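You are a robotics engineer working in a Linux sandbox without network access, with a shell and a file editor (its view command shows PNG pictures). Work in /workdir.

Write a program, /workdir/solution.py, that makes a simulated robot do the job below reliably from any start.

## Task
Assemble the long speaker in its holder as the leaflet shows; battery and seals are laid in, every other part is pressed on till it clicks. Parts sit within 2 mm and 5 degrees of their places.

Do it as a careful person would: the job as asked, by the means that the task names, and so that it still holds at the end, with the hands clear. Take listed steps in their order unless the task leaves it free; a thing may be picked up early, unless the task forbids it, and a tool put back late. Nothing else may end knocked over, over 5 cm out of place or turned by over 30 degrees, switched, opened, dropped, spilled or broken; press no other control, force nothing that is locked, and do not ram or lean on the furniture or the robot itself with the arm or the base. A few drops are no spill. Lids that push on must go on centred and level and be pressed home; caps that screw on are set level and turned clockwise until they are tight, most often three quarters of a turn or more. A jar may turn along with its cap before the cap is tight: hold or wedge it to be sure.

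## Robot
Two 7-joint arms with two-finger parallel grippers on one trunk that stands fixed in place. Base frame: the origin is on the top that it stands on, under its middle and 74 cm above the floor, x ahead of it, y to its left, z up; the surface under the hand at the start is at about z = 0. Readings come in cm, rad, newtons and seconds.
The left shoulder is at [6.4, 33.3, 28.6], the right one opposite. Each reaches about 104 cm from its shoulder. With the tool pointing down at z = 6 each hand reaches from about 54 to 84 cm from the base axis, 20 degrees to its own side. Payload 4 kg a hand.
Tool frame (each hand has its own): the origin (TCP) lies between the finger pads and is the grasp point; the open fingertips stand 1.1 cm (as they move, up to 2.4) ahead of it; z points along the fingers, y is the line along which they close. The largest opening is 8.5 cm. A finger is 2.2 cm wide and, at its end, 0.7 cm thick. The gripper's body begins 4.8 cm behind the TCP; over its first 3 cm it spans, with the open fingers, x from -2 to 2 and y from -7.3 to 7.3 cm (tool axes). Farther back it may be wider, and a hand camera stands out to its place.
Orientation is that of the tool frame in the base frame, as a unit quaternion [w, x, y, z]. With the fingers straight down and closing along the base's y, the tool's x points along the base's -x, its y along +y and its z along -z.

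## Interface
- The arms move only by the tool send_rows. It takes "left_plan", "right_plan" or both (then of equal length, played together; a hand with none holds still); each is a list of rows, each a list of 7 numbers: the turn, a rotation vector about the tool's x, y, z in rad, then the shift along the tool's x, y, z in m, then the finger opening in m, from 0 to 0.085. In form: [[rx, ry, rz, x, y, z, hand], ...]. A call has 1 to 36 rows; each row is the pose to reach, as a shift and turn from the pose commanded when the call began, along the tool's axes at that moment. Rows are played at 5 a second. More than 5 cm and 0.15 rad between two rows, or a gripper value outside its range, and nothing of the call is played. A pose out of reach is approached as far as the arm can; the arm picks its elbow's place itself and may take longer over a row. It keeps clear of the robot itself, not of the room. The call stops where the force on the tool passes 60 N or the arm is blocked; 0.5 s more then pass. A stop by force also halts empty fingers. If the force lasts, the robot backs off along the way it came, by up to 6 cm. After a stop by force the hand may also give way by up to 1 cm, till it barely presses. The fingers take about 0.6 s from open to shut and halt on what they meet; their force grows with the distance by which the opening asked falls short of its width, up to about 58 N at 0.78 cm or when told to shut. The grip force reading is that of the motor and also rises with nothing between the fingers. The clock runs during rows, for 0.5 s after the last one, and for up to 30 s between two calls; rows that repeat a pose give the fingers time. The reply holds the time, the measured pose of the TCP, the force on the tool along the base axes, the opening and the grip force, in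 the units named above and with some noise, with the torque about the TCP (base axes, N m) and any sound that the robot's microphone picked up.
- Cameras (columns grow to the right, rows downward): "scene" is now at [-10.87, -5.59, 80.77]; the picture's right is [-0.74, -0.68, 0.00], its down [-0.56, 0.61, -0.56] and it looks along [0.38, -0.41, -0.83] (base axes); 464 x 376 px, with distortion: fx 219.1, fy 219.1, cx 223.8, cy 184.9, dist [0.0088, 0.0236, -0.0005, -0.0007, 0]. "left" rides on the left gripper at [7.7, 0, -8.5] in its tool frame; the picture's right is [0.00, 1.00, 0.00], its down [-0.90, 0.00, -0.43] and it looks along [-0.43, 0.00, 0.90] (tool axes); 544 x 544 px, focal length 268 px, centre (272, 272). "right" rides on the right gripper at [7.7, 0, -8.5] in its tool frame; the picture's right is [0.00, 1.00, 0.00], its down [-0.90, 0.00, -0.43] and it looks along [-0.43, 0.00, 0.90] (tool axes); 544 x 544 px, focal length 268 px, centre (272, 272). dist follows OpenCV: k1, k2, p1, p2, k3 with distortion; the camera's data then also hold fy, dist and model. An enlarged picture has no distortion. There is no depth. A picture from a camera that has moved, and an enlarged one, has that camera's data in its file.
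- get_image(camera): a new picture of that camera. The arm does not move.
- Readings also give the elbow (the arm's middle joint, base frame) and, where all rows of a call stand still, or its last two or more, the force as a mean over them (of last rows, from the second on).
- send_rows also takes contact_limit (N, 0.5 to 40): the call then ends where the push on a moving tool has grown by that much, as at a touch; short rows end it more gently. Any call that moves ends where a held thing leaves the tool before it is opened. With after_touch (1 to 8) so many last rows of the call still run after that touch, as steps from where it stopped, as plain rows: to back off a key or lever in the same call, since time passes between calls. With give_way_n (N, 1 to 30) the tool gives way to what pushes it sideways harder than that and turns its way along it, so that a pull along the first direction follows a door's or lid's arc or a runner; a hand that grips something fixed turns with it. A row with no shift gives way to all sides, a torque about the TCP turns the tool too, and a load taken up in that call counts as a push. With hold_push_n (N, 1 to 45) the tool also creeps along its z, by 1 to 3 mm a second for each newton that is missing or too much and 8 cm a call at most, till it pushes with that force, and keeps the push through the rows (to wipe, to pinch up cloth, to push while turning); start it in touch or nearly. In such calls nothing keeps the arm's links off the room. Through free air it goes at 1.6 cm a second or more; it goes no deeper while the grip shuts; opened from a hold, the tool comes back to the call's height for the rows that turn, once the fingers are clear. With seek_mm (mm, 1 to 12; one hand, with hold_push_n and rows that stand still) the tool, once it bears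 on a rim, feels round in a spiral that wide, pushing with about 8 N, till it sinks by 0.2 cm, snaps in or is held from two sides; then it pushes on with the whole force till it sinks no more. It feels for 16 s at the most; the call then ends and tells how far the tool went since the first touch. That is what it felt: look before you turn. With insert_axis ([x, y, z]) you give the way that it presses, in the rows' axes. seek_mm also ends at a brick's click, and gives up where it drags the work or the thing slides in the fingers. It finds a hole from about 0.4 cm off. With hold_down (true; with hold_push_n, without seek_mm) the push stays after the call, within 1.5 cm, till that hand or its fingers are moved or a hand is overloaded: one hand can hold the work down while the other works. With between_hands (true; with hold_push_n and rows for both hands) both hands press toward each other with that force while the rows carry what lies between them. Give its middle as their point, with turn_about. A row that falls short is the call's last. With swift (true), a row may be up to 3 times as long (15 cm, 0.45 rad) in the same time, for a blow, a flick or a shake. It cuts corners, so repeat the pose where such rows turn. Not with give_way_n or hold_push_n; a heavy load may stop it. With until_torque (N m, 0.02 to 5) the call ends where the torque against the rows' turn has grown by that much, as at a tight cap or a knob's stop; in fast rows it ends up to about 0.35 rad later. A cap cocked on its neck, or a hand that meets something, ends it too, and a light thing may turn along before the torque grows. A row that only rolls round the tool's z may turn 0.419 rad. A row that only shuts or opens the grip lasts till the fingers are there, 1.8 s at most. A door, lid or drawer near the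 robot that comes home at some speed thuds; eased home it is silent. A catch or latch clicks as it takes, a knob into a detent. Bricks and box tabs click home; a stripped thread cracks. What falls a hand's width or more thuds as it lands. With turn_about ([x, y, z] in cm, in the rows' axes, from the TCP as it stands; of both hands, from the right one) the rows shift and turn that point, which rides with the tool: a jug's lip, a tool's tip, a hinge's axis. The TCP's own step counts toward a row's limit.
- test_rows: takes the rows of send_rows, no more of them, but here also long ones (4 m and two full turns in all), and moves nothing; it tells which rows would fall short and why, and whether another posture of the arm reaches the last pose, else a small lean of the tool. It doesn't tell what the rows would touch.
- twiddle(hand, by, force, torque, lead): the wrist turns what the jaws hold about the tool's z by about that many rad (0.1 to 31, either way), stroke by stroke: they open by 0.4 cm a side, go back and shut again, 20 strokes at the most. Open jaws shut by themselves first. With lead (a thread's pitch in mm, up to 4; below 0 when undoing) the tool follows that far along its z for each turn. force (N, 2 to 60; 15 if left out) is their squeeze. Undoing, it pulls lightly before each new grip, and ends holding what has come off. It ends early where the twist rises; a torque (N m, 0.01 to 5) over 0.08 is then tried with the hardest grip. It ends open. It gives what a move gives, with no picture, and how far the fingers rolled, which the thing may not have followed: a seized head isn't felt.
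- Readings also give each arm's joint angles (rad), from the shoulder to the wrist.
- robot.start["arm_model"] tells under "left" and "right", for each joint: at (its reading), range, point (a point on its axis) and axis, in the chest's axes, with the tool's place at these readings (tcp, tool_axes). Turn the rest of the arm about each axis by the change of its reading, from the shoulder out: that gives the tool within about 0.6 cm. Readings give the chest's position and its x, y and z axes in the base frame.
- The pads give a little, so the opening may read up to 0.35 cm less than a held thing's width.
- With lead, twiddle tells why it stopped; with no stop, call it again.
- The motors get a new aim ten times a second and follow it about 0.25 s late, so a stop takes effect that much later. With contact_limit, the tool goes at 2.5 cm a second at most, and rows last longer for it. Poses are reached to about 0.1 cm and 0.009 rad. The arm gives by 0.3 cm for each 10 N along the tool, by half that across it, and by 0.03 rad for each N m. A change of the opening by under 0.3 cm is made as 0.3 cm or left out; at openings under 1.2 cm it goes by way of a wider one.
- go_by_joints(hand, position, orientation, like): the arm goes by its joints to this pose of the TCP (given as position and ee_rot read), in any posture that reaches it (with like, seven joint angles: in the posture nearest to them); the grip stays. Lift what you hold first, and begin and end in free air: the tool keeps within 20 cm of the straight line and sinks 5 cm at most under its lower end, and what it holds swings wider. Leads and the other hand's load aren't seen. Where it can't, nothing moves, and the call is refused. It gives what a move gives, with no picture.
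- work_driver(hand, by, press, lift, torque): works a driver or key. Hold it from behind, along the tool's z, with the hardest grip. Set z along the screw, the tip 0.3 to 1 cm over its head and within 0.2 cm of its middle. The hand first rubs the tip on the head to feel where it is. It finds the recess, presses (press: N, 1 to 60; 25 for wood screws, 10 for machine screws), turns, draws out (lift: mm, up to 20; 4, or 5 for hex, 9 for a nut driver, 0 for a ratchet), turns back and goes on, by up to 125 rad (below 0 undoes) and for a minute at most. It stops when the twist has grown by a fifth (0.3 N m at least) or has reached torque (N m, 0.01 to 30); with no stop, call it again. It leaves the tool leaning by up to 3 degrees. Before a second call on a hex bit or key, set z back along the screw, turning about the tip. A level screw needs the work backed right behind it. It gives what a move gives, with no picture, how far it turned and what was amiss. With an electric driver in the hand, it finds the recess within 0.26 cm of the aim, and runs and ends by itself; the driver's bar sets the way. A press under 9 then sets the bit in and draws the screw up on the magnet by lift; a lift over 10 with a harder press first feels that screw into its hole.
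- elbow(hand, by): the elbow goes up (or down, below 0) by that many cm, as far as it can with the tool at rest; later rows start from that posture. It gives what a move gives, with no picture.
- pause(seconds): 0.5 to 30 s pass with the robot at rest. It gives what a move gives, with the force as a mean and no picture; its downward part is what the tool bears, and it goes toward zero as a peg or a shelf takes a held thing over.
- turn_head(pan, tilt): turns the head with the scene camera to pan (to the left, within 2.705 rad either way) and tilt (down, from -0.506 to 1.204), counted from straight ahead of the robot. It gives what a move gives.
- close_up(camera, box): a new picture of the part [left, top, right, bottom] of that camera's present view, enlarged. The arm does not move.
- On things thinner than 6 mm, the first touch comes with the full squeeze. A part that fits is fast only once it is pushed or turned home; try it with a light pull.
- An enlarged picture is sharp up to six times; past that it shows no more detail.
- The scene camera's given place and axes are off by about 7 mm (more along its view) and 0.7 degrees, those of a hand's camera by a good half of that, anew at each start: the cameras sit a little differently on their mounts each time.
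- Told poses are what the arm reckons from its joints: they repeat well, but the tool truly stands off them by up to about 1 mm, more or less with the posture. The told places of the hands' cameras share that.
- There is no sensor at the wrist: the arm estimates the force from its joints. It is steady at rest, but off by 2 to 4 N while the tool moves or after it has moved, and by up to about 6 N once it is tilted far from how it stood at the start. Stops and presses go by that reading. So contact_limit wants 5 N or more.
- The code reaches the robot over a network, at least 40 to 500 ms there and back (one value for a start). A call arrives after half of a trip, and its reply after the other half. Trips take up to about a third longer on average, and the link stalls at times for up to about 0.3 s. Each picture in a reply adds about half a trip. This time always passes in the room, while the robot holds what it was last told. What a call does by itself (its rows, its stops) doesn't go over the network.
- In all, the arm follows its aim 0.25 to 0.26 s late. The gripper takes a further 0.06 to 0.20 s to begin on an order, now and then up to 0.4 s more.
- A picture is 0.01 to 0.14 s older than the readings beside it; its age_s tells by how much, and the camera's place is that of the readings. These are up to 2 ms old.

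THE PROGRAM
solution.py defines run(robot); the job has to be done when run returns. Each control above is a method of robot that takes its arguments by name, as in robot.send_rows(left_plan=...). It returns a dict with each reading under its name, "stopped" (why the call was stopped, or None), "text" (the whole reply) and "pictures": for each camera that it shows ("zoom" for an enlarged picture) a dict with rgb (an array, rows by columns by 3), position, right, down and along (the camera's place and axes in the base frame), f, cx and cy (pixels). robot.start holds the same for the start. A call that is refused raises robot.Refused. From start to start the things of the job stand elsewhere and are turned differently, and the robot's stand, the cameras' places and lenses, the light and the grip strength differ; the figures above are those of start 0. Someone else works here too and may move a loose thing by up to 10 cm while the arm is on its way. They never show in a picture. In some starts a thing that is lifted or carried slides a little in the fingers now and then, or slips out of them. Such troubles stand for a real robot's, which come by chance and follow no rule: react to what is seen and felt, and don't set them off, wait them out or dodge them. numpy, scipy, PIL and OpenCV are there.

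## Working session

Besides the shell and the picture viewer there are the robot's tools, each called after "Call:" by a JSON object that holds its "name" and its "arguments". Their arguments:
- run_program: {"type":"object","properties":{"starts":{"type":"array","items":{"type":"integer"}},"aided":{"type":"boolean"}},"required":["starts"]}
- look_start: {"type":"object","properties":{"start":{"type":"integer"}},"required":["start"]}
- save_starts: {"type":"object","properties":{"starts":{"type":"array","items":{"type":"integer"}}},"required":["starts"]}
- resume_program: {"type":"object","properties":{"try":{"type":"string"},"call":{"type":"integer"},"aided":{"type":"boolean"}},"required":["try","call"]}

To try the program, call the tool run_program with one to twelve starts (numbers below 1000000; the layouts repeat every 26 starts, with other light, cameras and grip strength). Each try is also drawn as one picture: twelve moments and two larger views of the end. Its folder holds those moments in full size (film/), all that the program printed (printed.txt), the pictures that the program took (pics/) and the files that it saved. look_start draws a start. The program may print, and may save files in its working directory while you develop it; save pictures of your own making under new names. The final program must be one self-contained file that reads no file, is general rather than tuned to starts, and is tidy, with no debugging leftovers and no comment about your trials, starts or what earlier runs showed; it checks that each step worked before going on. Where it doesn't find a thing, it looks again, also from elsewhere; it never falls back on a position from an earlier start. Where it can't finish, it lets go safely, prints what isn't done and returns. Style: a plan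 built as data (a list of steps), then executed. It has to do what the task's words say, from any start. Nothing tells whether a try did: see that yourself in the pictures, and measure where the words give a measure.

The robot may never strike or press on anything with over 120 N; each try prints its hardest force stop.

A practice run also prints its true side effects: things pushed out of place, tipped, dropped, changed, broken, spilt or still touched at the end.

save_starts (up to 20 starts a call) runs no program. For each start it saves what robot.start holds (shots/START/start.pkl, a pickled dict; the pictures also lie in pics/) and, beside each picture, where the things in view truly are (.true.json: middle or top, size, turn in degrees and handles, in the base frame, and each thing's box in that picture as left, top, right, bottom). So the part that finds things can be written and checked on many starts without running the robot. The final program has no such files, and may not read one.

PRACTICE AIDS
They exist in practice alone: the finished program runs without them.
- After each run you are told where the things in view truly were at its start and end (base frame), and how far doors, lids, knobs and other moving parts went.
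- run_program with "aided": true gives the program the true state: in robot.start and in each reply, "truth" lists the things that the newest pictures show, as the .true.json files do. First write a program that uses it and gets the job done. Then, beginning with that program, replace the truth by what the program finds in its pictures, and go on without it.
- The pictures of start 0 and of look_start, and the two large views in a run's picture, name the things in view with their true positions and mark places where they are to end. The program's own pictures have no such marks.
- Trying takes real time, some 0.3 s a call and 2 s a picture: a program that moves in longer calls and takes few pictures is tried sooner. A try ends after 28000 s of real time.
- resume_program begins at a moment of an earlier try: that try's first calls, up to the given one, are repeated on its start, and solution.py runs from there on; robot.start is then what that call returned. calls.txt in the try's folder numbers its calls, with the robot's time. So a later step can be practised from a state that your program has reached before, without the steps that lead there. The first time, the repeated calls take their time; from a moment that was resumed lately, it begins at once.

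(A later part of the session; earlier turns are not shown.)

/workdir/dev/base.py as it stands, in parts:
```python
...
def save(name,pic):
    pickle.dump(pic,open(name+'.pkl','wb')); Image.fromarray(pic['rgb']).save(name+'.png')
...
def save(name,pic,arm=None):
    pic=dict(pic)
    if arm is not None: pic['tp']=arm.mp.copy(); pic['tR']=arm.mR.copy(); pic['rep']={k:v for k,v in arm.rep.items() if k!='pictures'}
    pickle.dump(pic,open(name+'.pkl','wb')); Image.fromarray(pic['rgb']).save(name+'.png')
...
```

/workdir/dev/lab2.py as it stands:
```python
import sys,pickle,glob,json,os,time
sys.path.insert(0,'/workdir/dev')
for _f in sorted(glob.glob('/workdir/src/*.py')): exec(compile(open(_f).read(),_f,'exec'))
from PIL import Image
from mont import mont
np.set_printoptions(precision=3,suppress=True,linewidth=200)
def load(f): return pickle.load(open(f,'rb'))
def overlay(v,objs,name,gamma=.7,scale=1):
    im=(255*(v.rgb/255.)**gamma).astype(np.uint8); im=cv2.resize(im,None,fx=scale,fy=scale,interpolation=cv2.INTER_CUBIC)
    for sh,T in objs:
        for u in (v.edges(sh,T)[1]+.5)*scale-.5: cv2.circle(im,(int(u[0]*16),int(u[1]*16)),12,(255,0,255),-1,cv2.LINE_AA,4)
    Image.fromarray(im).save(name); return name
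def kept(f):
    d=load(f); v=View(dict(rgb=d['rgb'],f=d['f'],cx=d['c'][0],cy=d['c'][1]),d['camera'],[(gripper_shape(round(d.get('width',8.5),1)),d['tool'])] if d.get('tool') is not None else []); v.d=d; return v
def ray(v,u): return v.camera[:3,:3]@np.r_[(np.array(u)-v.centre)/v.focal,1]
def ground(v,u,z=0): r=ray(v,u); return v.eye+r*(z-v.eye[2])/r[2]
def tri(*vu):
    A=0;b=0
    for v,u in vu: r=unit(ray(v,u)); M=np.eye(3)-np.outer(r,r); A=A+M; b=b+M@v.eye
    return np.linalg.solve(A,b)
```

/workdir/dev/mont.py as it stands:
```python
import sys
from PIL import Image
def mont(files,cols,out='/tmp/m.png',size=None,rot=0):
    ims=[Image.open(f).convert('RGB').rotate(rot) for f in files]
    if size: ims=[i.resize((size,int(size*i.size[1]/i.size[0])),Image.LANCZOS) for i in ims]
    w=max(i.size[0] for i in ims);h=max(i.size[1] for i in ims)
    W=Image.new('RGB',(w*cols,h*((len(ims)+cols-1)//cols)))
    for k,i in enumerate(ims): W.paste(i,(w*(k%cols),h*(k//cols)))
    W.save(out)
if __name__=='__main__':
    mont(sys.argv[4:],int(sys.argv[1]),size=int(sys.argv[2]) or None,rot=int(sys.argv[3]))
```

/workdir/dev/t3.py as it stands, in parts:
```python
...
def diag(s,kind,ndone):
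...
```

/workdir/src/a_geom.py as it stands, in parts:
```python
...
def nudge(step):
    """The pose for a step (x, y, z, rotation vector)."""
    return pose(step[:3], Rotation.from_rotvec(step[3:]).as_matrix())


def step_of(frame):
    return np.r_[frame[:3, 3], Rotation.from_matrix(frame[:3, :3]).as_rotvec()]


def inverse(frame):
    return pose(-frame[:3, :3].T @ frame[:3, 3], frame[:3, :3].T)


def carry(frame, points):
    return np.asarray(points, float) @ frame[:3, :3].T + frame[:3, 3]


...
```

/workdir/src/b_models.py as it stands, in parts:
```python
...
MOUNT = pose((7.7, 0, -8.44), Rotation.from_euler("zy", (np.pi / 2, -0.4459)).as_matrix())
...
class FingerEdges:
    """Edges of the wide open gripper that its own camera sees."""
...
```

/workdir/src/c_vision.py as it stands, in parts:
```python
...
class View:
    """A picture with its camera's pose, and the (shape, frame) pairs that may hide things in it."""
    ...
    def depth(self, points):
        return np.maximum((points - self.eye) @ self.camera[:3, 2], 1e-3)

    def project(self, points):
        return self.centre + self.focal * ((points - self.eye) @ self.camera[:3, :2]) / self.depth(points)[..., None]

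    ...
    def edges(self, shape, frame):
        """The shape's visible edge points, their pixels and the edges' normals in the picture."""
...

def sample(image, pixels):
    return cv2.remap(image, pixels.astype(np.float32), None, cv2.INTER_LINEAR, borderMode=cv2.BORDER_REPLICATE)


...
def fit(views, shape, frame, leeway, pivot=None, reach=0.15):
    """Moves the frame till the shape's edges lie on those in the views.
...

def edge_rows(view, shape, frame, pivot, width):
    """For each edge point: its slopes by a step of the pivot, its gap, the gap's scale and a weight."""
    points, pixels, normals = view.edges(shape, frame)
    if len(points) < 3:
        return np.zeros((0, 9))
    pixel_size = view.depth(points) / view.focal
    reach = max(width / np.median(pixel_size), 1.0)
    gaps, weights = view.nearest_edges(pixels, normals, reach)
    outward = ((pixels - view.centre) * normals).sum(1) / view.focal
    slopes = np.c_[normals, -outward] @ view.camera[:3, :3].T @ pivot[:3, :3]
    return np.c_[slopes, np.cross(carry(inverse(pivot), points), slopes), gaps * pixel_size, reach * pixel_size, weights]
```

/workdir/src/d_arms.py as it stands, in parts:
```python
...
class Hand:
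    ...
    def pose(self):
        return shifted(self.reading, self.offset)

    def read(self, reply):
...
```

Call:
{"name": "run_program", "arguments": {"starts": [0,5,7,8,16,19,21,24], "aided": true}}

```text
start 0: the program ran to its end; ended at 44 s after 30 calls; force stops 0; side effects: none; picture: runs/033_start0/film.png
truly, at the start (base frame, cm): battery pack middle [18.1, -35.7, 0.8], turned 154.0 degrees; orange seal middle [54.3, -66.3, 0.2], turned 139.0 degrees; orange seal middle [11.0, -50.4, 0.2], turned -78.0 degrees; white battery clip middle [12.6, -14.9, 0.7], turned 142.0 degrees; circuit board middle [46.4, -16.5, 2.2], turned -94.0 degrees; red wireless module middle [31.6, -17.5, 0.5], turned -157.0 degrees; black baffle middle [40.6, -36.5, 0.9], turned 77.0 degrees; bar driver middle [33.9, -59.8, 1.3], turned -93.0 degrees; bar driver middle [19.0, -45.7, 1.3], turned 37.0 degrees; silver bass disc middle [22.9, -72.0, 0.8], turned 161.0 degrees; ribbed volume knob middle [15.5, -78.4, 0.8], turned -88.0 degrees; orange power button middle [20.8, -59.7, 0.6], turned 5.0 degrees; long grille middle [42.8, -56.8, 0.8], turned -88.0 degrees; header card middle [36.5, -8.8, 7.4], turned -180.0 degrees; long divider middle [36.5, -5.6, 2.1], turned -180.0 degrees; short divider middle [43.6, 0.8, 2.1], turned -180.0 degrees
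truly, at the end (base frame, cm): battery pack middle [18.1, -35.7, 0.8], turned 154.0 degrees; orange seal middle [54.3, -66.3, 0.2], turned 139.0 degrees; orange seal middle [11.0, -50.4, 0.2], turned -78.0 degrees; white battery clip middle [12.6, -14.9, 0.7], turned 142.0 degrees; circuit board middle [46.4, -16.5, 2.2], turned -94.0 degrees; red wireless module middle [31.6, -17.5, 0.5], turned -157.0 degrees; black baffle middle [40.6, -36.5, 0.9], turned 77.0 degrees; bar driver middle [33.9, -59.8, 1.3], turned -93.0 degrees; bar driver middle [19.0, -45.7, 1.3], turned 37.0 degrees; silver bass disc middle [22.9, -72.0, 0.8], turned 161.0 degrees; orange power button middle [20.8, -59.7, 0.6], turned 5.0 degrees; long grille middle [42.8, -56.8, 0.8], turned -88.0 degrees; long grey shell middle [29.0, -40.0, 2.8], turned -90.0 degrees; leaflet middle [61.7, -39.6, 13.3], turned -95.0 degrees
478 249 176 right [ 19. -67.  38.] 2.7; 478 74 35 right [ 37. -54.  38.] 2.8; 13 43

start 5: the program ran to its end; ended at 27 s after 15 calls; force stops 0; side effects: none; picture: runs/033_start5/film.png
truly, at the start (base frame, cm): battery pack middle [10.0, 8.0, 0.8], turned 83.0 degrees; orange seal middle [5.9, -7.9, 0.2], turned -67.0 degrees; orange seal middle [17.3, -29.8, 0.2], turned 93.0 degrees; circuit board middle [27.5, 3.0, 2.2], turned -108.0 degrees; red wireless module middle [29.8, -6.0, 0.5], turned 178.0 degrees; black baffle middle [36.1, 0.2, 0.9], turned 94.0 degrees; bar driver middle [32.0, -16.7, 1.3], turned 76.0 degrees; bar driver middle [-2.4, -44.0, 1.3], turned 145.0 degrees; silver bass disc middle [8.8, -20.7, 0.8], turned -97.0 degrees; ribbed volume knob middle [2.8, -23.0, 0.8], turned -72.0 degrees; orange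 power button middle [40.1, -43.1, 0.6], turned -149.0 degrees; long grille middle [26.5, -38.1, 0.8], turned 71.0 degrees; leaflet middle [52.2, -13.4, 13.3], turned -89.0 degrees
truly, at the end (base frame, cm): battery pack middle [10.0, 8.0, 0.8], turned 83.0 degrees; orange seal middle [5.9, -7.9, 0.2], turned -67.0 degrees; orange seal middle [17.3, -29.8, 0.2], turned 93.0 degrees; white battery clip middle [9.9, -0.1, 0.7], turned 63.0 degrees; circuit board middle [27.5, 3.0, 2.2], turned -108.0 degrees; red wireless module middle [29.8, -6.0, 0.5], turned 178.0 degrees; black baffle middle [36.1, 0.2, 0.9], turned 94.0 degrees; bar driver middle [32.0, -16.7, 1.3], turned 76.0 degrees; bar driver middle [-2.4, -44.0, 1.3], turned 145.0 degrees; silver bass disc middle [8.8, -20.7, 0.8], turned -97.0 degrees; ribbed volume knob middle [2.8, -23.0, 0.8], turned -72.0 degrees; orange power button middle [40.1, -43.1, 0.6], turned -149.0 degrees; long grille middle [26.5, -38.1, 0.8], turned 71.0 degrees; leaflet middle [52.2, -13.4, 13.3], turned -89.0 degrees; blue display tray middle [20.2, 47.0, 2.1], turned -90.0 degrees; small yellow speaker middle [34.5, 61.0, 3.4], turned -95.0 degrees
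Traceback (most recent call last):
  File "solution.py", line 1155, in run
    try: f(robot)
         ~^^^^^^^
  File "solution.py", line 1193, in run
    spots=carry(job.base,[(x,y,.5) for x in range(-28,49,3) for y in range(-28,29,3)])
  File "solution.py", line 49, in carry
    return np.asarray(points, float) @ frame[:3, :3].T + frame[:3, 3]
                                       ~~~~~^^^^^^^^
TypeError: 'NoneType' object is not subscriptable

left [13.14 58.97 38.62] aim [13.194 59.    38.594] [-0.007 -0.295  0.972  1.726  0.241  1.587 -0.346] [ 0.8 -1.6  0.4] 8.5 
right [ 38.297 -24.994  43.503] aim [ 38.303 -25.003  43.507] [ 0.403  0.045 -0.18   1.403  0.01   1.695  0.225] [-0.7 -0.7  0.3] 8.5

start 7: the program ran to its end; ended at 40 s after 29 calls; force stops 0; side effects: none; picture: runs/033_start7/film.png
truly, at the start (base frame, cm): battery pack middle [18.9, -29.6, 0.8], turned 26.0 degrees; orange seal middle [15.6, -66.0, 0.2], turned 139.0 degrees; orange seal middle [37.9, -85.0, 0.2], turned 49.0 degrees; white battery clip middle [46.7, -43.7, 0.7], turned 9.0 degrees; circuit board middle [29.6, -26.8, 2.2], turned -176.0 degrees; red wireless module middle [13.1, -44.6, 0.5], turned -77.0 degrees; black baffle middle [40.9, -44.0, 0.9], turned -89.0 degrees; bar driver middle [28.2, -82.9, 1.3], turned -89.0 degrees; bar driver middle [17.1, -54.2, 1.3], turned 80.0 degrees; silver bass disc middle [8.4, -68.3, 0.8], turned 153.0 degrees; orange power button middle [30.2, -75.3, 0.6], turned 71.0 degrees; long grille middle [39.7, -72.1, 0.8], turned 91.0 degrees; header card middle [36.5, -18.8, 7.4], turned -180.0 degrees; small red speaker middle [44.5, 0.0, 3.4], turned -86.0 degrees; short divider middle [43.6, -9.2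, 2.1], turned -180.0 degrees; leaflet middle [62.9, 7.0, 13.3], turned -90.0 degrees
truly, at the end (base frame, cm): battery pack middle [18.9, -29.6, 0.8], turned 26.0 degrees; orange seal middle [15.6, -66.0, 0.2], turned 139.0 degrees; orange seal middle [37.9, -85.0, 0.2], turned 49.0 degrees; white battery clip middle [46.7, -43.7, 0.7], turned 9.0 degrees; circuit board middle [29.6, -26.8, 2.2], turned -176.0 degrees; black baffle middle [40.9, -44.0, 0.9], turned -89.0 degrees; bar driver middle [28.2, -82.9, 1.3], turned -89.0 degrees; bar driver middle [17.1, -54.2, 1.3], turned 80.0 degrees; silver bass disc middle [8.4, -68.3, 0.8], turned 153.0 degrees; ribbed volume knob middle [37.7, -60.7, 0.8], turned -15.0 degrees; orange power button middle [30.2, -75.3, 0.6], turned 71.0 degrees; long grille middle [39.7, -72.1, 0.8], turned 91.0 degrees; long grey shell middle [29.0, -50.0, 2.8], turned -90.0 degrees; leaflet middle [62.6, -53.4, 13.3], turned -90.0 degrees
491 285 202 right [ 19. -67.  38.] 2.7; 491 83 56 right [ 40. -75.  20.] 1.6; 13 39

start 8: the program ran to its end; ended at 26 s after 15 calls; force stops 0; side effects: none; picture: runs/033_start8/film.png
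truly, at the start (base frame, cm): battery pack middle [9.2, 5.3, 0.8], turned 124.0 degrees; orange seal middle [19.1, -49.0, 0.2], turned -60.0 degrees; orange seal middle [8.5, -6.0, 0.2], turned -70.0 degrees; white battery clip middle [15.5, 6.6, 0.7], turned 167.0 degrees; circuit board middle [24.6, 13.2, 2.2], turned 176.0 degrees; black baffle middle [30.6, -8.2, 0.9], turned -103.0 degrees; bar driver middle [-6.6, -19.0, 1.3], turned -178.0 degrees; bar driver middle [19.0, -23.9, 1.3], turned -147.0 degrees; silver bass disc middle [28.9, -43.5, 0.8], turned 15.0 degrees; ribbed volume knob middle [2.6, -11.1, 0.8], turned -109.0 degrees; long grille middle [29.7, -27.8, 0.8], turned -107.0 degrees; leaflet middle [52.9, -10.0, 13.3], turned -90.0 degrees; long grey shell middle [19.0, -10.0, 2.8], turned -90.0 degrees
truly, at the end (base frame, cm): battery pack middle [9.2, 5.3, 0.8], turned 124.0 degrees; orange seal middle [19.1, -49.0, 0.2], turned -60.0 degrees; orange seal middle [8.5, -6.0, 0.2], turned -70.0 degrees; white battery clip middle [15.5, 6.6, 0.7], turned 167.0 degrees; circuit board middle [24.6, 13.2, 2.2], turned 176.0 degrees; red wireless module middle [31.0, 7.1, 0.5], turned 143.0 degrees; black baffle middle [30.6, -8.2, 0.9], turned -103.0 degrees; bar driver middle [-6.6, -19.0, 1.3], turned -178.0 degrees; bar driver middle [19.0, -23.9, 1.3], turned -147.0 degrees; silver bass disc middle [28.9, -43.5, 0.8], turned 15.0 degrees; ribbed volume knob middle [2.6, -11.1, 0.8], turned -109.0 degrees; orange power button middle [17.3, -36.2, 0.6], turned 171.0 degrees; long grille middle [29.7, -27.8, 0.8], turned -107.0 degrees; blue display tray middle [20.2, 47.0, 2.1], turned -90.0 degrees; leaflet middle [52.9, -10.0, 13.3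], turned -90.0 degrees; small yellow speaker middle [34.5, 61.0, 3.4], turned -95.0 degrees
Traceback (most recent call last):
  File "solution.py", line 1155, in run
    try: f(robot)
         ~^^^^^^^
  File "solution.py", line 1193, in run
    spots=carry(job.base,[(x,y,.5) for x in range(-28,49,3) for y in range(-28,29,3)])
  File "solution.py", line 49, in carry
    return np.asarray(points, float) @ frame[:3, :3].T + frame[:3, 3]
                                       ~~~~~^^^^^^^^
TypeError: 'NoneType' object is not subscriptable

left [13.23 59.04 38.6 ] aim [13.225 59.024 38.587] [ 1.187 -0.108  0.099  1.705  0.014  1.543 -0.014] [-0.6  1.  -0.7] 8.53 
right [ 38.366 -25.013  43.496] aim [ 38.296 -25.003  43.507] [ 0.159  0.051  0.087  1.396 -0.005  1.693  0.244] [-1.7 -0.9  0.6] 8.53

start 16: the program ran to its end; ended at 44 s after 29 calls; force stops 0; side effects: none; picture: runs/033_start16/film.png
truly, at the start (base frame, cm): battery pack middle [4.3, 21.7, 0.8], turned -176.0 degrees; orange seal middle [23.1, -17.0, 0.2], turned 167.0 degrees; orange seal middle [18.6, -31.1, 0.2], turned 177.0 degrees; white battery clip middle [18.9, 26.0, 0.7], turned -34.0 degrees; circuit board middle [7.9, 9.9, 2.2], turned -152.0 degrees; red wireless module middle [10.5, 21.9, 0.5], turned -153.0 degrees; black baffle middle [28.0, 23.6, 0.9], turned -80.0 degrees; bar driver middle [-4.6, -10.5, 1.3], turned 37.0 degrees; bar driver middle [4.1, -14.9, 1.3], turned 136.0 degrees; silver bass disc middle [12.9, -10.5, 0.8], turned -4.0 degrees; ribbed volume knob middle [37.1, -22.3, 0.8], turned 103.0 degrees; orange power button middle [31.9, 8.0, 0.6], turned 32.0 degrees; long grille middle [31.4, -3.9, 0.8], turned -118.0 degrees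; leaflet middle [51.9, 14.4, 13.3], turned -90.0 degrees; header card middle [26.5, 41.2, 7.4], turned -180.0 degrees; long grey shell middle [19.0, 10.0, 2.8], turned -90.0 degrees
truly, at the end (base frame, cm): battery pack middle [4.3, 21.7, 0.8], turned -176.0 degrees; orange seal middle [23.1, -17.0, 0.2], turned 167.0 degrees; orange seal middle [18.6, -31.1, 0.2], turned 177.0 degrees; white battery clip middle [18.9, 26.0, 0.7], turned -34.0 degrees; circuit board middle [7.9, 9.9, 2.2], turned -152.0 degrees; red wireless module middle [10.5, 21.9, 0.5], turned -153.0 degrees; black baffle middle [28.0, 23.6, 0.9], turned -80.0 degrees; bar driver middle [-4.6, -10.5, 1.3], turned 37.0 degrees; bar driver middle [4.1, -14.9, 1.3], turned 136.0 degrees; silver bass disc middle [12.9, -10.5, 0.8], turned -4.0 degrees; orange power button middle [31.9, 8.0, 0.6], turned 32.0 degrees; long grille middle [31.4, -3.9, 0.8], turned -118.0 degrees; long grey shell middle [19.0, 10.0, 2.8], turned -90.0 degrees; header card middle [26.5, 41.2, 7.4], turned -180.0 degrees; leaflet middle [51.9, 14.4, 13.3], turned -90.0 degrees; long divider middle [26.5, 44.4, 2.1], turned -180.0 degrees
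365 241 136 right [19.  1. 38.] 2.1; 365 105 34 right [26. 17. 20.] 2.1; 13 42

start 19: the program ran to its end; ended at 12 s after 6 calls; force stops 0; side effects: none; picture: runs/033_start19/film.png
truly, at the start (base frame, cm): battery pack middle [0.4, -11.6, 0.8], turned 147.0 degrees; orange seal middle [38.1, -41.7, 0.2], turned -158.0 degrees; orange seal middle [8.3, -21.9, 0.2], turned 59.0 degrees; white battery clip middle [26.8, 1.6, 0.7], turned -142.0 degrees; circuit board middle [12.3, -4.1, 2.2], turned 177.0 degrees; red wireless module middle [9.4, -13.1, 0.5], turned -137.0 degrees; black baffle middle [33.0, -16.4, 0.9], turned 64.0 degrees; bar driver middle [37.1, -59.8, 1.3], turned 55.0 degrees; silver bass disc middle [23.3, -43.7, 0.8], turned -9.0 degrees; orange power button middle [38.3, -47.2, 0.6], turned 61.0 degrees; long grille middle [30.8, -37.5, 0.8], turned -90.0 degrees; header card middle [26.5, 11.2, 7.4], turned -180.0 degrees; leaflet middle [52.9, -20.0, 13.3], turned -90.0 degrees; long divider middle [26.5, 14.4, 2.1], turned -180.0 degrees; long grey shell middle [19.0, -20.0, 2.8], turned -90.0 degrees; short divider middle [33.6, 20.8, 2.1], turned -180.0 degrees
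truly, at the end (base frame, cm): battery pack middle [0.4, -11.6, 0.8], turned 147.0 degrees; orange seal middle [38.1, -41.7, 0.2], turned -158.0 degrees; orange seal middle [8.3, -21.9, 0.2], turned 59.0 degrees; white battery clip middle [26.8, 1.6, 0.7], turned -142.0 degrees; circuit board middle [12.3, -4.1, 2.2], turned 177.0 degrees; red wireless module middle [9.4, -13.1, 0.5], turned -137.0 degrees; black baffle middle [33.0, -16.4, 0.9], turned 64.0 degrees; bar driver middle [37.1, -59.8, 1.3], turned 55.0 degrees; silver bass disc middle [23.3, -43.7, 0.8], turned -9.0 degrees; orange power button middle [38.3, -47.2, 0.6], turned 61.0 degrees; long grille middle [30.8, -37.5, 0.8], turned -90.0 degrees; leaflet middle [52.9, -20.0, 13.3], turned -90.0 degrees; small yellow speaker middle [34.5, 51.0, 3.4], turned -95.0 degrees; blue display tray middle [20.2, 37.0, 2.1], turned -90.0 degrees
Traceback (most recent call last):
  File "solution.py", line 1155, in run
    try: f(robot)
         ~^^^^^^^
  File "solution.py", line 1184, in run
    h=job.use('right'); h.opening=8.5
  File "solution.py", line 972, in use
    hand.calibrate()
    ~~~~~~~~~~~~~~^^
  File "solution.py", line 672, in calibrate
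    raise Trouble(f"the {self.side} camera does not see its fingers well")
<run_path>.Trouble: the right camera does not see its fingers well

left [13.2  59.   38.56] aim [13.215 59.01  38.573] [ 1.253 -0.108  0.045  1.707  0.005  1.541 -0.007] [2.1 0.  0.3] 8.51 
right [ 47.17 -55.44  29.95] aim [ 47.17 -55.44  29.95] [-0.105  0.424 -0.614  1.405  0.244  1.388  2.421] [0.1 0.  0. ] 8.51

start 21: the program ran to its end; ended at 48 s after 29 calls; force stops 0; side effects: none; picture: runs/033_start21/film.png
truly, at the start (base frame, cm): battery pack middle [18.8, 30.6, 0.8], turned 143.0 degrees; orange seal middle [21.9, -9.6, 0.2], turned -11.0 degrees; orange seal middle [12.2, -14.3, 0.2], turned 107.0 degrees; white battery clip middle [36.9, 0.8, 0.7], turned 82.0 degrees; circuit board middle [28.8, 31.4, 2.2], turned -52.0 degrees; red wireless module middle [8.7, 26.3, 0.5], turned 16.0 degrees; black baffle middle [28.4, 14.9, 0.9], turned -87.0 degrees; bar driver middle [6.5, 13.4, 1.3], turned 98.0 degrees; bar driver middle [39.9, -30.9, 1.3], turned 178.0 degrees; silver bass disc middle [41.1, -20.8, 0.8], turned 168.0 degrees; ribbed volume knob middle [27.9, -2.6, 0.8], turned 130.0 degrees; long grille middle [21.2, -26.5, 0.8], turned -14.0 degrees; leaflet middle [50.4, 15.4, 13.3], turned -88.0 degrees; header card middle [26.5, 41.2, 7.4], turned -180.0 degrees; long divider middle [26.5, 44.4, 2.1], turned -180.0 degrees; short divider middle [33.6, 50.8, 2.1], turned -180.0 degrees
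truly, at the end (base frame, cm): battery pack middle [18.8, 30.6, 0.8], turned 143.0 degrees; orange seal middle [21.9, -9.6, 0.2], turned -11.0 degrees; orange seal middle [12.2, -14.3, 0.2], turned 107.0 degrees; white battery clip middle [36.9, 0.8, 0.7], turned 82.0 degrees; circuit board middle [28.8, 31.4, 2.2], turned -52.0 degrees; red wireless module middle [8.7, 26.3, 0.5], turned 16.0 degrees; black baffle middle [28.4, 14.9, 0.9], turned -87.0 degrees; bar driver middle [6.5, 13.4, 1.3], turned 98.0 degrees; bar driver middle [39.9, -30.9, 1.3], turned 178.0 degrees; silver bass disc middle [41.1, -20.8, 0.8], turned 168.0 degrees; ribbed volume knob middle [27.9, -2.6, 0.8], turned 130.0 degrees; orange power button middle [12.5, -5.8, 0.6], turned 56.0 degrees; long grille middle [21.2, -26.5, 0.8], turned -14.0 degrees; long grey shell middle [19.0, 10.0, 2.8], turned -90.0 degrees; header card middle [26.5, 41.2, 7.4], turned -180.0 degrees; leaflet middle [50.4, 15.4, 13.3], turned -88.0 degrees
363 241 136 right [19.  1. 38.] 1.5; 363 106 34 right [26. 17. 20.] 2.5; 13 44

start 24: the program ran to its end; ended at 42 s after 30 calls; force stops 0; side effects: none; picture: runs/033_start24/film.png
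truly, at the start (base frame, cm): battery pack middle [1.5, -50.0, 0.8], turned 97.0 degrees; orange seal middle [12.1, -79.6, 0.2], turned -66.0 degrees; orange seal middle [37.8, -84.9, 0.2], turned 18.0 degrees; white battery clip middle [7.4, -21.5, 0.7], turned -173.0 degrees; circuit board middle [36.1, -27.0, 2.2], turned -17.0 degrees; red wireless module middle [14.2, -34.5, 0.5], turned -107.0 degrees; black baffle middle [29.4, -42.2, 0.9], turned -89.0 degrees; bar driver middle [40.6, -77.1, 1.3], turned 175.0 degrees; bar driver middle [11.5, -64.6, 1.3], turned 132.0 degrees; silver bass disc middle [39.5, -60.8, 0.8], turned 95.0 degrees; ribbed volume knob middle [46.2, -80.1, 0.8], turned -113.0 degrees; orange power button middle [12.9, -73.7, 0.6], turned -95.0 degrees; long grille middle [31.7, -70.7, 0.8], turned -80.0 degrees; small red speaker middle [34.5, 0.0, 3.4], turned -86.0 degrees; leaflet middle [52.9, 7.0, 13.3], turned -90.0 degrees; short divider middle [33.6, -9.2, 2.1], turned -180.0 degrees
truly, at the end (base frame, cm): battery pack middle [1.5, -50.0, 0.8], turned 97.0 degrees; orange seal middle [12.1, -79.6, 0.2], turned -66.0 degrees; orange seal middle [37.8, -84.9, 0.2], turned 18.0 degrees; white battery clip middle [7.4, -21.5, 0.7], turned -173.0 degrees; circuit board middle [36.1, -27.0, 2.2], turned -17.0 degrees; red wireless module middle [14.2, -34.5, 0.5], turned -107.0 degrees; black baffle middle [29.4, -42.2, 0.9], turned -89.0 degrees; bar driver middle [40.6, -77.1, 1.3], turned 175.0 degrees; bar driver middle [11.5, -64.6, 1.3], turned 132.0 degrees; silver bass disc middle [39.5, -60.8, 0.8], turned 95.0 degrees; ribbed volume knob middle [46.2, -80.1, 0.8], turned -113.0 degrees; orange power button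 middle [12.9, -73.7, 0.6], turned -95.0 degrees; long grille middle [31.7, -70.7, 0.8], turned -80.0 degrees; long grey shell middle [19.0, -50.0, 2.8], turned -90.0 degrees; leaflet middle [52.9, -50.0, 13.3], turned -90.0 degrees
459 319 217 right [  9. -70.  38.] 1.5; 459 101 52 right [ 29. -62.  38.] 1.6; 13 39
```

```bash
cd /workdir && ls runs/033_start19/pics; python - <<'EOF'
exec(open('dev/lab2.py').read())
fs=sorted(glob.glob('runs/033_start19/pics/*zoom.png'))+sorted(glob.glob('runs/033_start0/pics/*zoom.png'))[:3]
os.system('python dev/mont.py 3 450 0 '+' '.join(fs)); os.system('cp /tmp/m.png /tmp/m2.png')
fs=[]
for f in ['runs/033_start7/v0.pkl','runs/033_start7/v1.pkl','runs/033_start21/v0.pkl','runs/033_start21/v1.pkl']:
    v=kept(f); print(v.eye,v.focal,v.size,v.centre); n='/tmp/o%d.png'%len(fs); Image.fromarray(v.rgb).save(n); fs.append(n)
os.system('python dev/mont.py 2 800 0 '+' '.join(fs))
EOF
```

```text
000_left.json
000_left.png
000_right.json
000_right.png
000_scene.json
000_scene.png
005_zoom.json
005_zoom.png
006_zoom.json
006_zoom.png
007_zoom.json
007_zoom.png
[ 46.283 -24.827  51.75 ] 535.8 [1088 1088] [543.5 543.5]
[ 11.415 -67.612  46.293] 535.8 [1088 1088] [543.5 543.5]
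[ 46.252 -25.586  51.894] 535.8 [1088 1088] [543.5 543.5]
[24.848 -4.304 46.363] 535.8 [1088 1088] [543.5 543.5]
```

View /tmp/m2.png

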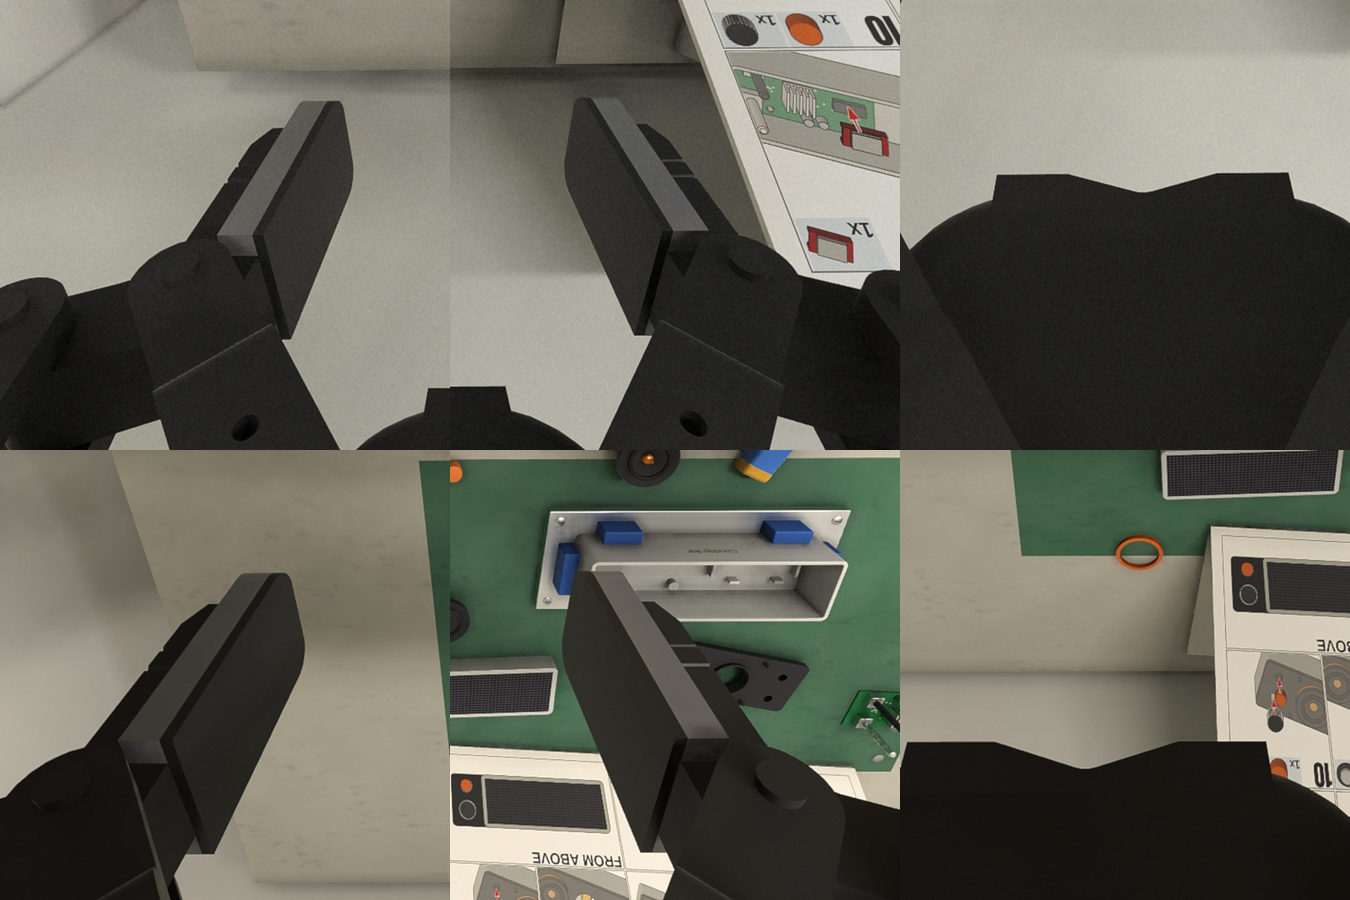

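View /tmp/m.png

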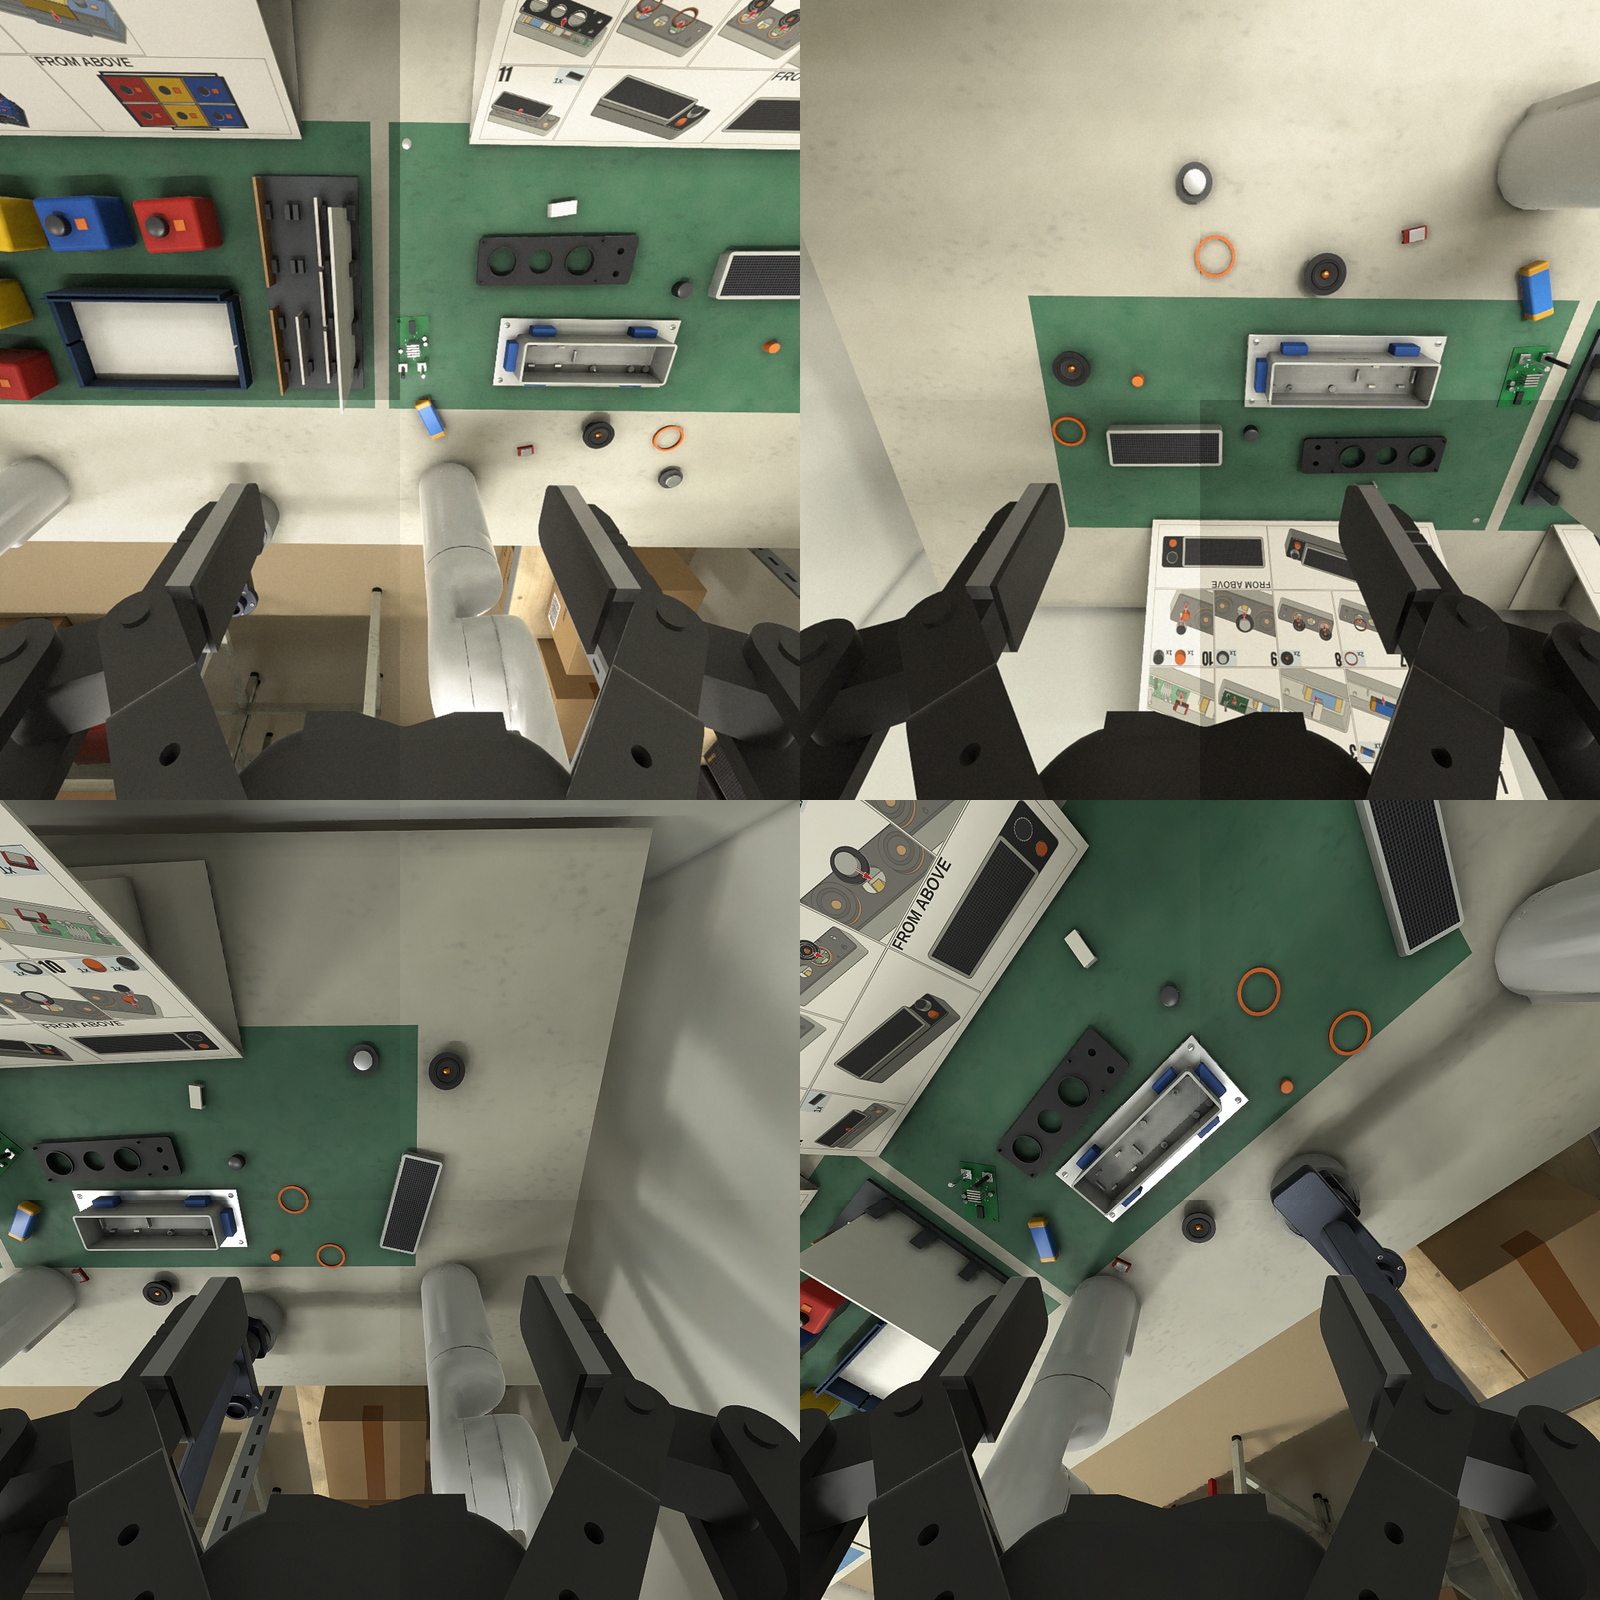

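```bash
cd /workdir && cat > dev/t10.py <<'EOF'
exec(open('/workdir/dev/lab2.py').read())
def pic(f):
    d=json.load(open(f[:-4]+'.json')); d['rgb']=np.array(Image.open(f).convert('RGB')); return d
for r in sorted(glob.glob('runs/033_start*')):
    fs=sorted(glob.glob(r+'/pics/*zoom.png'))[:3]
    views=[View(pic(f),MOUNT) for f in fs]; t=time.time()
    guesses=[pose(MOUNT[:3,:3]@(x,y,z)) for x in (-0.9,-.3,.3,0.9) for y in (-0.9,-.3,.3,0.9) for z in (-1.8,-.9,0,.9,1.8)]
    fits=[fit(views,FingerEdges(),g,[0.7]*3+[0.008]*3,MOUNT,0.35) for g in guesses]
    fits.sort(key=lambda f:-f.match); b=fits[0]
    print(r,'%.1fs'%(time.time()-t),np.round([f.match for f in fits[:14]],2),step_of(inverse(b.frame@MOUNT)@MOUNT))
EOF
python dev/t10.py
```

```text
runs/033_start0 2.4s [0.81 0.43 0.37 0.37 0.36 0.35 0.33 0.32 0.3  0.3  0.3  0.29 0.29 0.29] [ 0.354  0.012  0.445 -0.    -0.003  0.004]
runs/033_start16 2.3s [0.83 0.39 0.38 0.35 0.33 0.31 0.3  0.29 0.29 0.29 0.29 0.29 0.28 0.28] [-0.124  0.256  0.551 -0.003 -0.003 -0.001]
runs/033_start19 2.4s [0.82 0.82 0.4  0.38 0.38 0.37 0.35 0.32 0.32 0.32 0.31 0.31 0.3  0.3 ] [-0.152  0.201 -0.872 -0.001 -0.001  0.007]
runs/033_start21 2.4s [0.79 0.79 0.51 0.38 0.35 0.33 0.32 0.29 0.29 0.27 0.26 0.26 0.25 0.25] [ 0.538 -0.19  -0.052 -0.002 -0.001  0.005]
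runs/033_start24 2.4s [0.82 0.76 0.47 0.37 0.35 0.34 0.33 0.32 0.31 0.31 0.3  0.3  0.3  0.29] [ 0.074 -0.079 -0.027  0.001 -0.003  0.002]
runs/033_start5 2.4s [0.79 0.79 0.46 0.36 0.32 0.32 0.31 0.31 0.29 0.29 0.28 0.27 0.26 0.25] [-0.094  0.153  0.079  0.002 -0.004  0.003]
runs/033_start7 2.1s [0.6  0.43 0.37 0.35 0.35 0.35 0.34 0.34 0.31 0.31 0.31 0.3  0.29 0.29] [-0.108 -0.352  0.047  0.001  0.001 -0.004]
runs/033_start8 1.9s [0.83 0.83 0.33 0.31 0.29 0.29 0.27 0.27 0.27 0.25 0.25 0.25 0.23 0.23] [ 0.062 -0.226  0.178 -0.    -0.004 -0.001]
```

```bash
cd /workdir && python - <<'EOF'
p='src/c_vision.py'; s=open(p).read()
old=s[s.index("def sample(image, pixels):"):s.index("def edge_rows(")]
new='''    def agreement(self, shape, frame, pivot, steps, grain):
        """How well the shape's edges lie along those in the picture after each of the pivot's steps."""
        points, _, normals = self.edges(shape, frame)
        if len(points) < 3:
            return np.zeros(len(steps))
        few = slice(None, None, len(points) // 160 + 1)
        local, blur = carry(inverse(pivot), points[few]), grain * self.focal / np.median(self.depth(points))
        moved = carry(pivot, local @ Rotation.from_rotvec(steps[:, 3:]).as_matrix().transpose(0, 2, 1) + steps[:, None, :3])
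        field = cv2.GaussianBlur(edge_field(self.tone), (0, 0), max(blur, 0.5))
        return (sample(field, self.project(moved)) * doubled(normals[few])).sum(2).mean(1)


def sample(image, pixels):
    return cv2.remap(image, pixels.astype(np.float32), None, cv2.INTER_LINEAR, borderMode=cv2.BORDER_REPLICATE)


def doubled(directions):
    """Directions in a plane with their angles doubled, so that opposite ones are the same."""
    x, y = directions[..., 0], directions[..., 1]
    return np.stack([x * x - y * y, 2 * x * y], axis=-1)


def edge_field(tone):
    """For each pixel, the doubled normal of the edge through it, as long as the edge is clear (up to 1)."""
    slopes = np.stack([cv2.Sobel(tone, cv2.CV_32F, *order, scale=1 / 8) for order in ((1, 0), (0, 1))], axis=-1)
    strength = np.sqrt((slopes ** 2).sum((2, 3)))
    return doubled(slopes).sum(2) / (strength * (strength + 0.08) + 1e-9)[..., None]


@dataclass
class Fit:
    frame: np.ndarray
    match: float


SCATTER = np.random.default_rng(0).normal(size=(5000, 6))


def find(views, shape, frame, leeway, pivot=None, grain=0.06):
    """The best fit from the frame itself and from the likeliest of many poses round it."""
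    pivot = frame if pivot is None else pivot
    steps, starts = SCATTER * leeway, [np.zeros(6)]
    scores = sum(view.agreement(shape, frame, pivot, steps, grain) for view in views)
    for _ in range(3):
        starts.append(steps[scores.argmax()])
        scores[np.linalg.norm((steps - starts[-1]) * (1, 1, 1, 3, 3, 3), axis=1) < 3 * grain] = -1
    return max((fit(views, shape, frame, leeway, pivot, 2 * grain, start) for start in starts), key=lambda found: found.match)


def fit(views, shape, frame, leeway, pivot=None, reach=0.15, step=(0, 0, 0, 0, 0, 0)):
    """Moves the frame, beginning with the step, till the shape's edges lie on those in the views.

    The leeway tells how far it is likely to move along and about the pivot's axes.
    """
    pivot = frame if pivot is None else pivot
    held, stiffness = inverse(pivot) @ frame, np.diag(1 / np.maximum(leeway, 1e-5) ** 2)
    step, match = np.array(step, float), 0.0
    for width in np.geomspace(reach, 0.02, 5).tolist() + [0.02]:
        now = pivot @ nudge(step)
        rows = np.vstack([edge_rows(view, shape, now @ held, now, width) for view in views])
        if len(rows) < 12:
            return Fit(frame, 0.0)
        slopes, gaps, scales, weights = rows[:, :6], rows[:, 6], rows[:, 7], rows[:, 8]
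        change = np.zeros(6)
        for _ in range(4):
            trust = weights / (1 + ((gaps - slopes @ change) / scales) ** 2) * 40 / len(rows) / (scales / 2) ** 2
            change = np.linalg.solve((slopes.T * trust) @ slopes + stiffness, (slopes.T * trust) @ gaps - stiffness @ step)
        step, match = step + change, weights.mean()
    return Fit(pivot @ nudge(step) @ held, match)


'''
s=s.replace("\n\n"+old,"\n"+new)
open(p,'w').write(s)
EOF
cat > dev/t10.py <<'EOF'
exec(open('/workdir/dev/lab2.py').read())
def pic(f):
    d=json.load(open(f[:-4]+'.json')); d['rgb']=np.array(Image.open(f).convert('RGB')); return d
for r in sorted(glob.glob('runs/033_start*')):
    fs=sorted(glob.glob(r+'/pics/*zoom.png'))[:3]
    views=[View(pic(f),MOUNT) for f in fs]; t=time.time(); out=[]
    for k in range(4):
        SCATTER=np.random.default_rng(k).normal(size=(5000,6))
        b=find(views,FingerEdges(),np.eye(4),[.45,.45,.7,.004,.004,.005],MOUNT,.1)
        b=find(views,FingerEdges(),b.frame,[.15,.15,.2,.006,.006,.006],b.frame@MOUNT,.05); out.append(b.match)
    print(r,'%.1fs'%(time.time()-t),np.round(out,2),step_of(inverse(b.frame@MOUNT)@MOUNT))
EOF
python dev/t10.py
```

```text
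runs/033_start0 2.5s [0.81 0.81 0.81 0.81] [ 0.356  0.012  0.445 -0.    -0.003  0.004]
runs/033_start16 2.4s [0.83 0.83 0.83 0.83] [-0.123  0.254  0.551 -0.003 -0.003 -0.001]
runs/033_start19 2.2s [0.82 0.82 0.82 0.82] [-0.149  0.2   -0.872 -0.001 -0.001  0.007]
runs/033_start21 2.2s [0.79 0.79 0.79 0.79] [ 0.54  -0.191 -0.052 -0.002 -0.001  0.005]
runs/033_start24 2.1s [0.82 0.82 0.82 0.82] [ 0.077 -0.079 -0.027  0.001 -0.003  0.002]
runs/033_start5 2.0s [0.79 0.79 0.79 0.79] [-0.091  0.156  0.079  0.003 -0.004  0.003]
runs/033_start7 1.9s [0.8 0.8 0.8 0.8] [-0.144 -0.389  0.01   0.     0.004 -0.009]
runs/033_start8 2.2s [0.83 0.83 0.83 0.83] [ 0.064 -0.226  0.178 -0.    -0.004 -0.   ]
```

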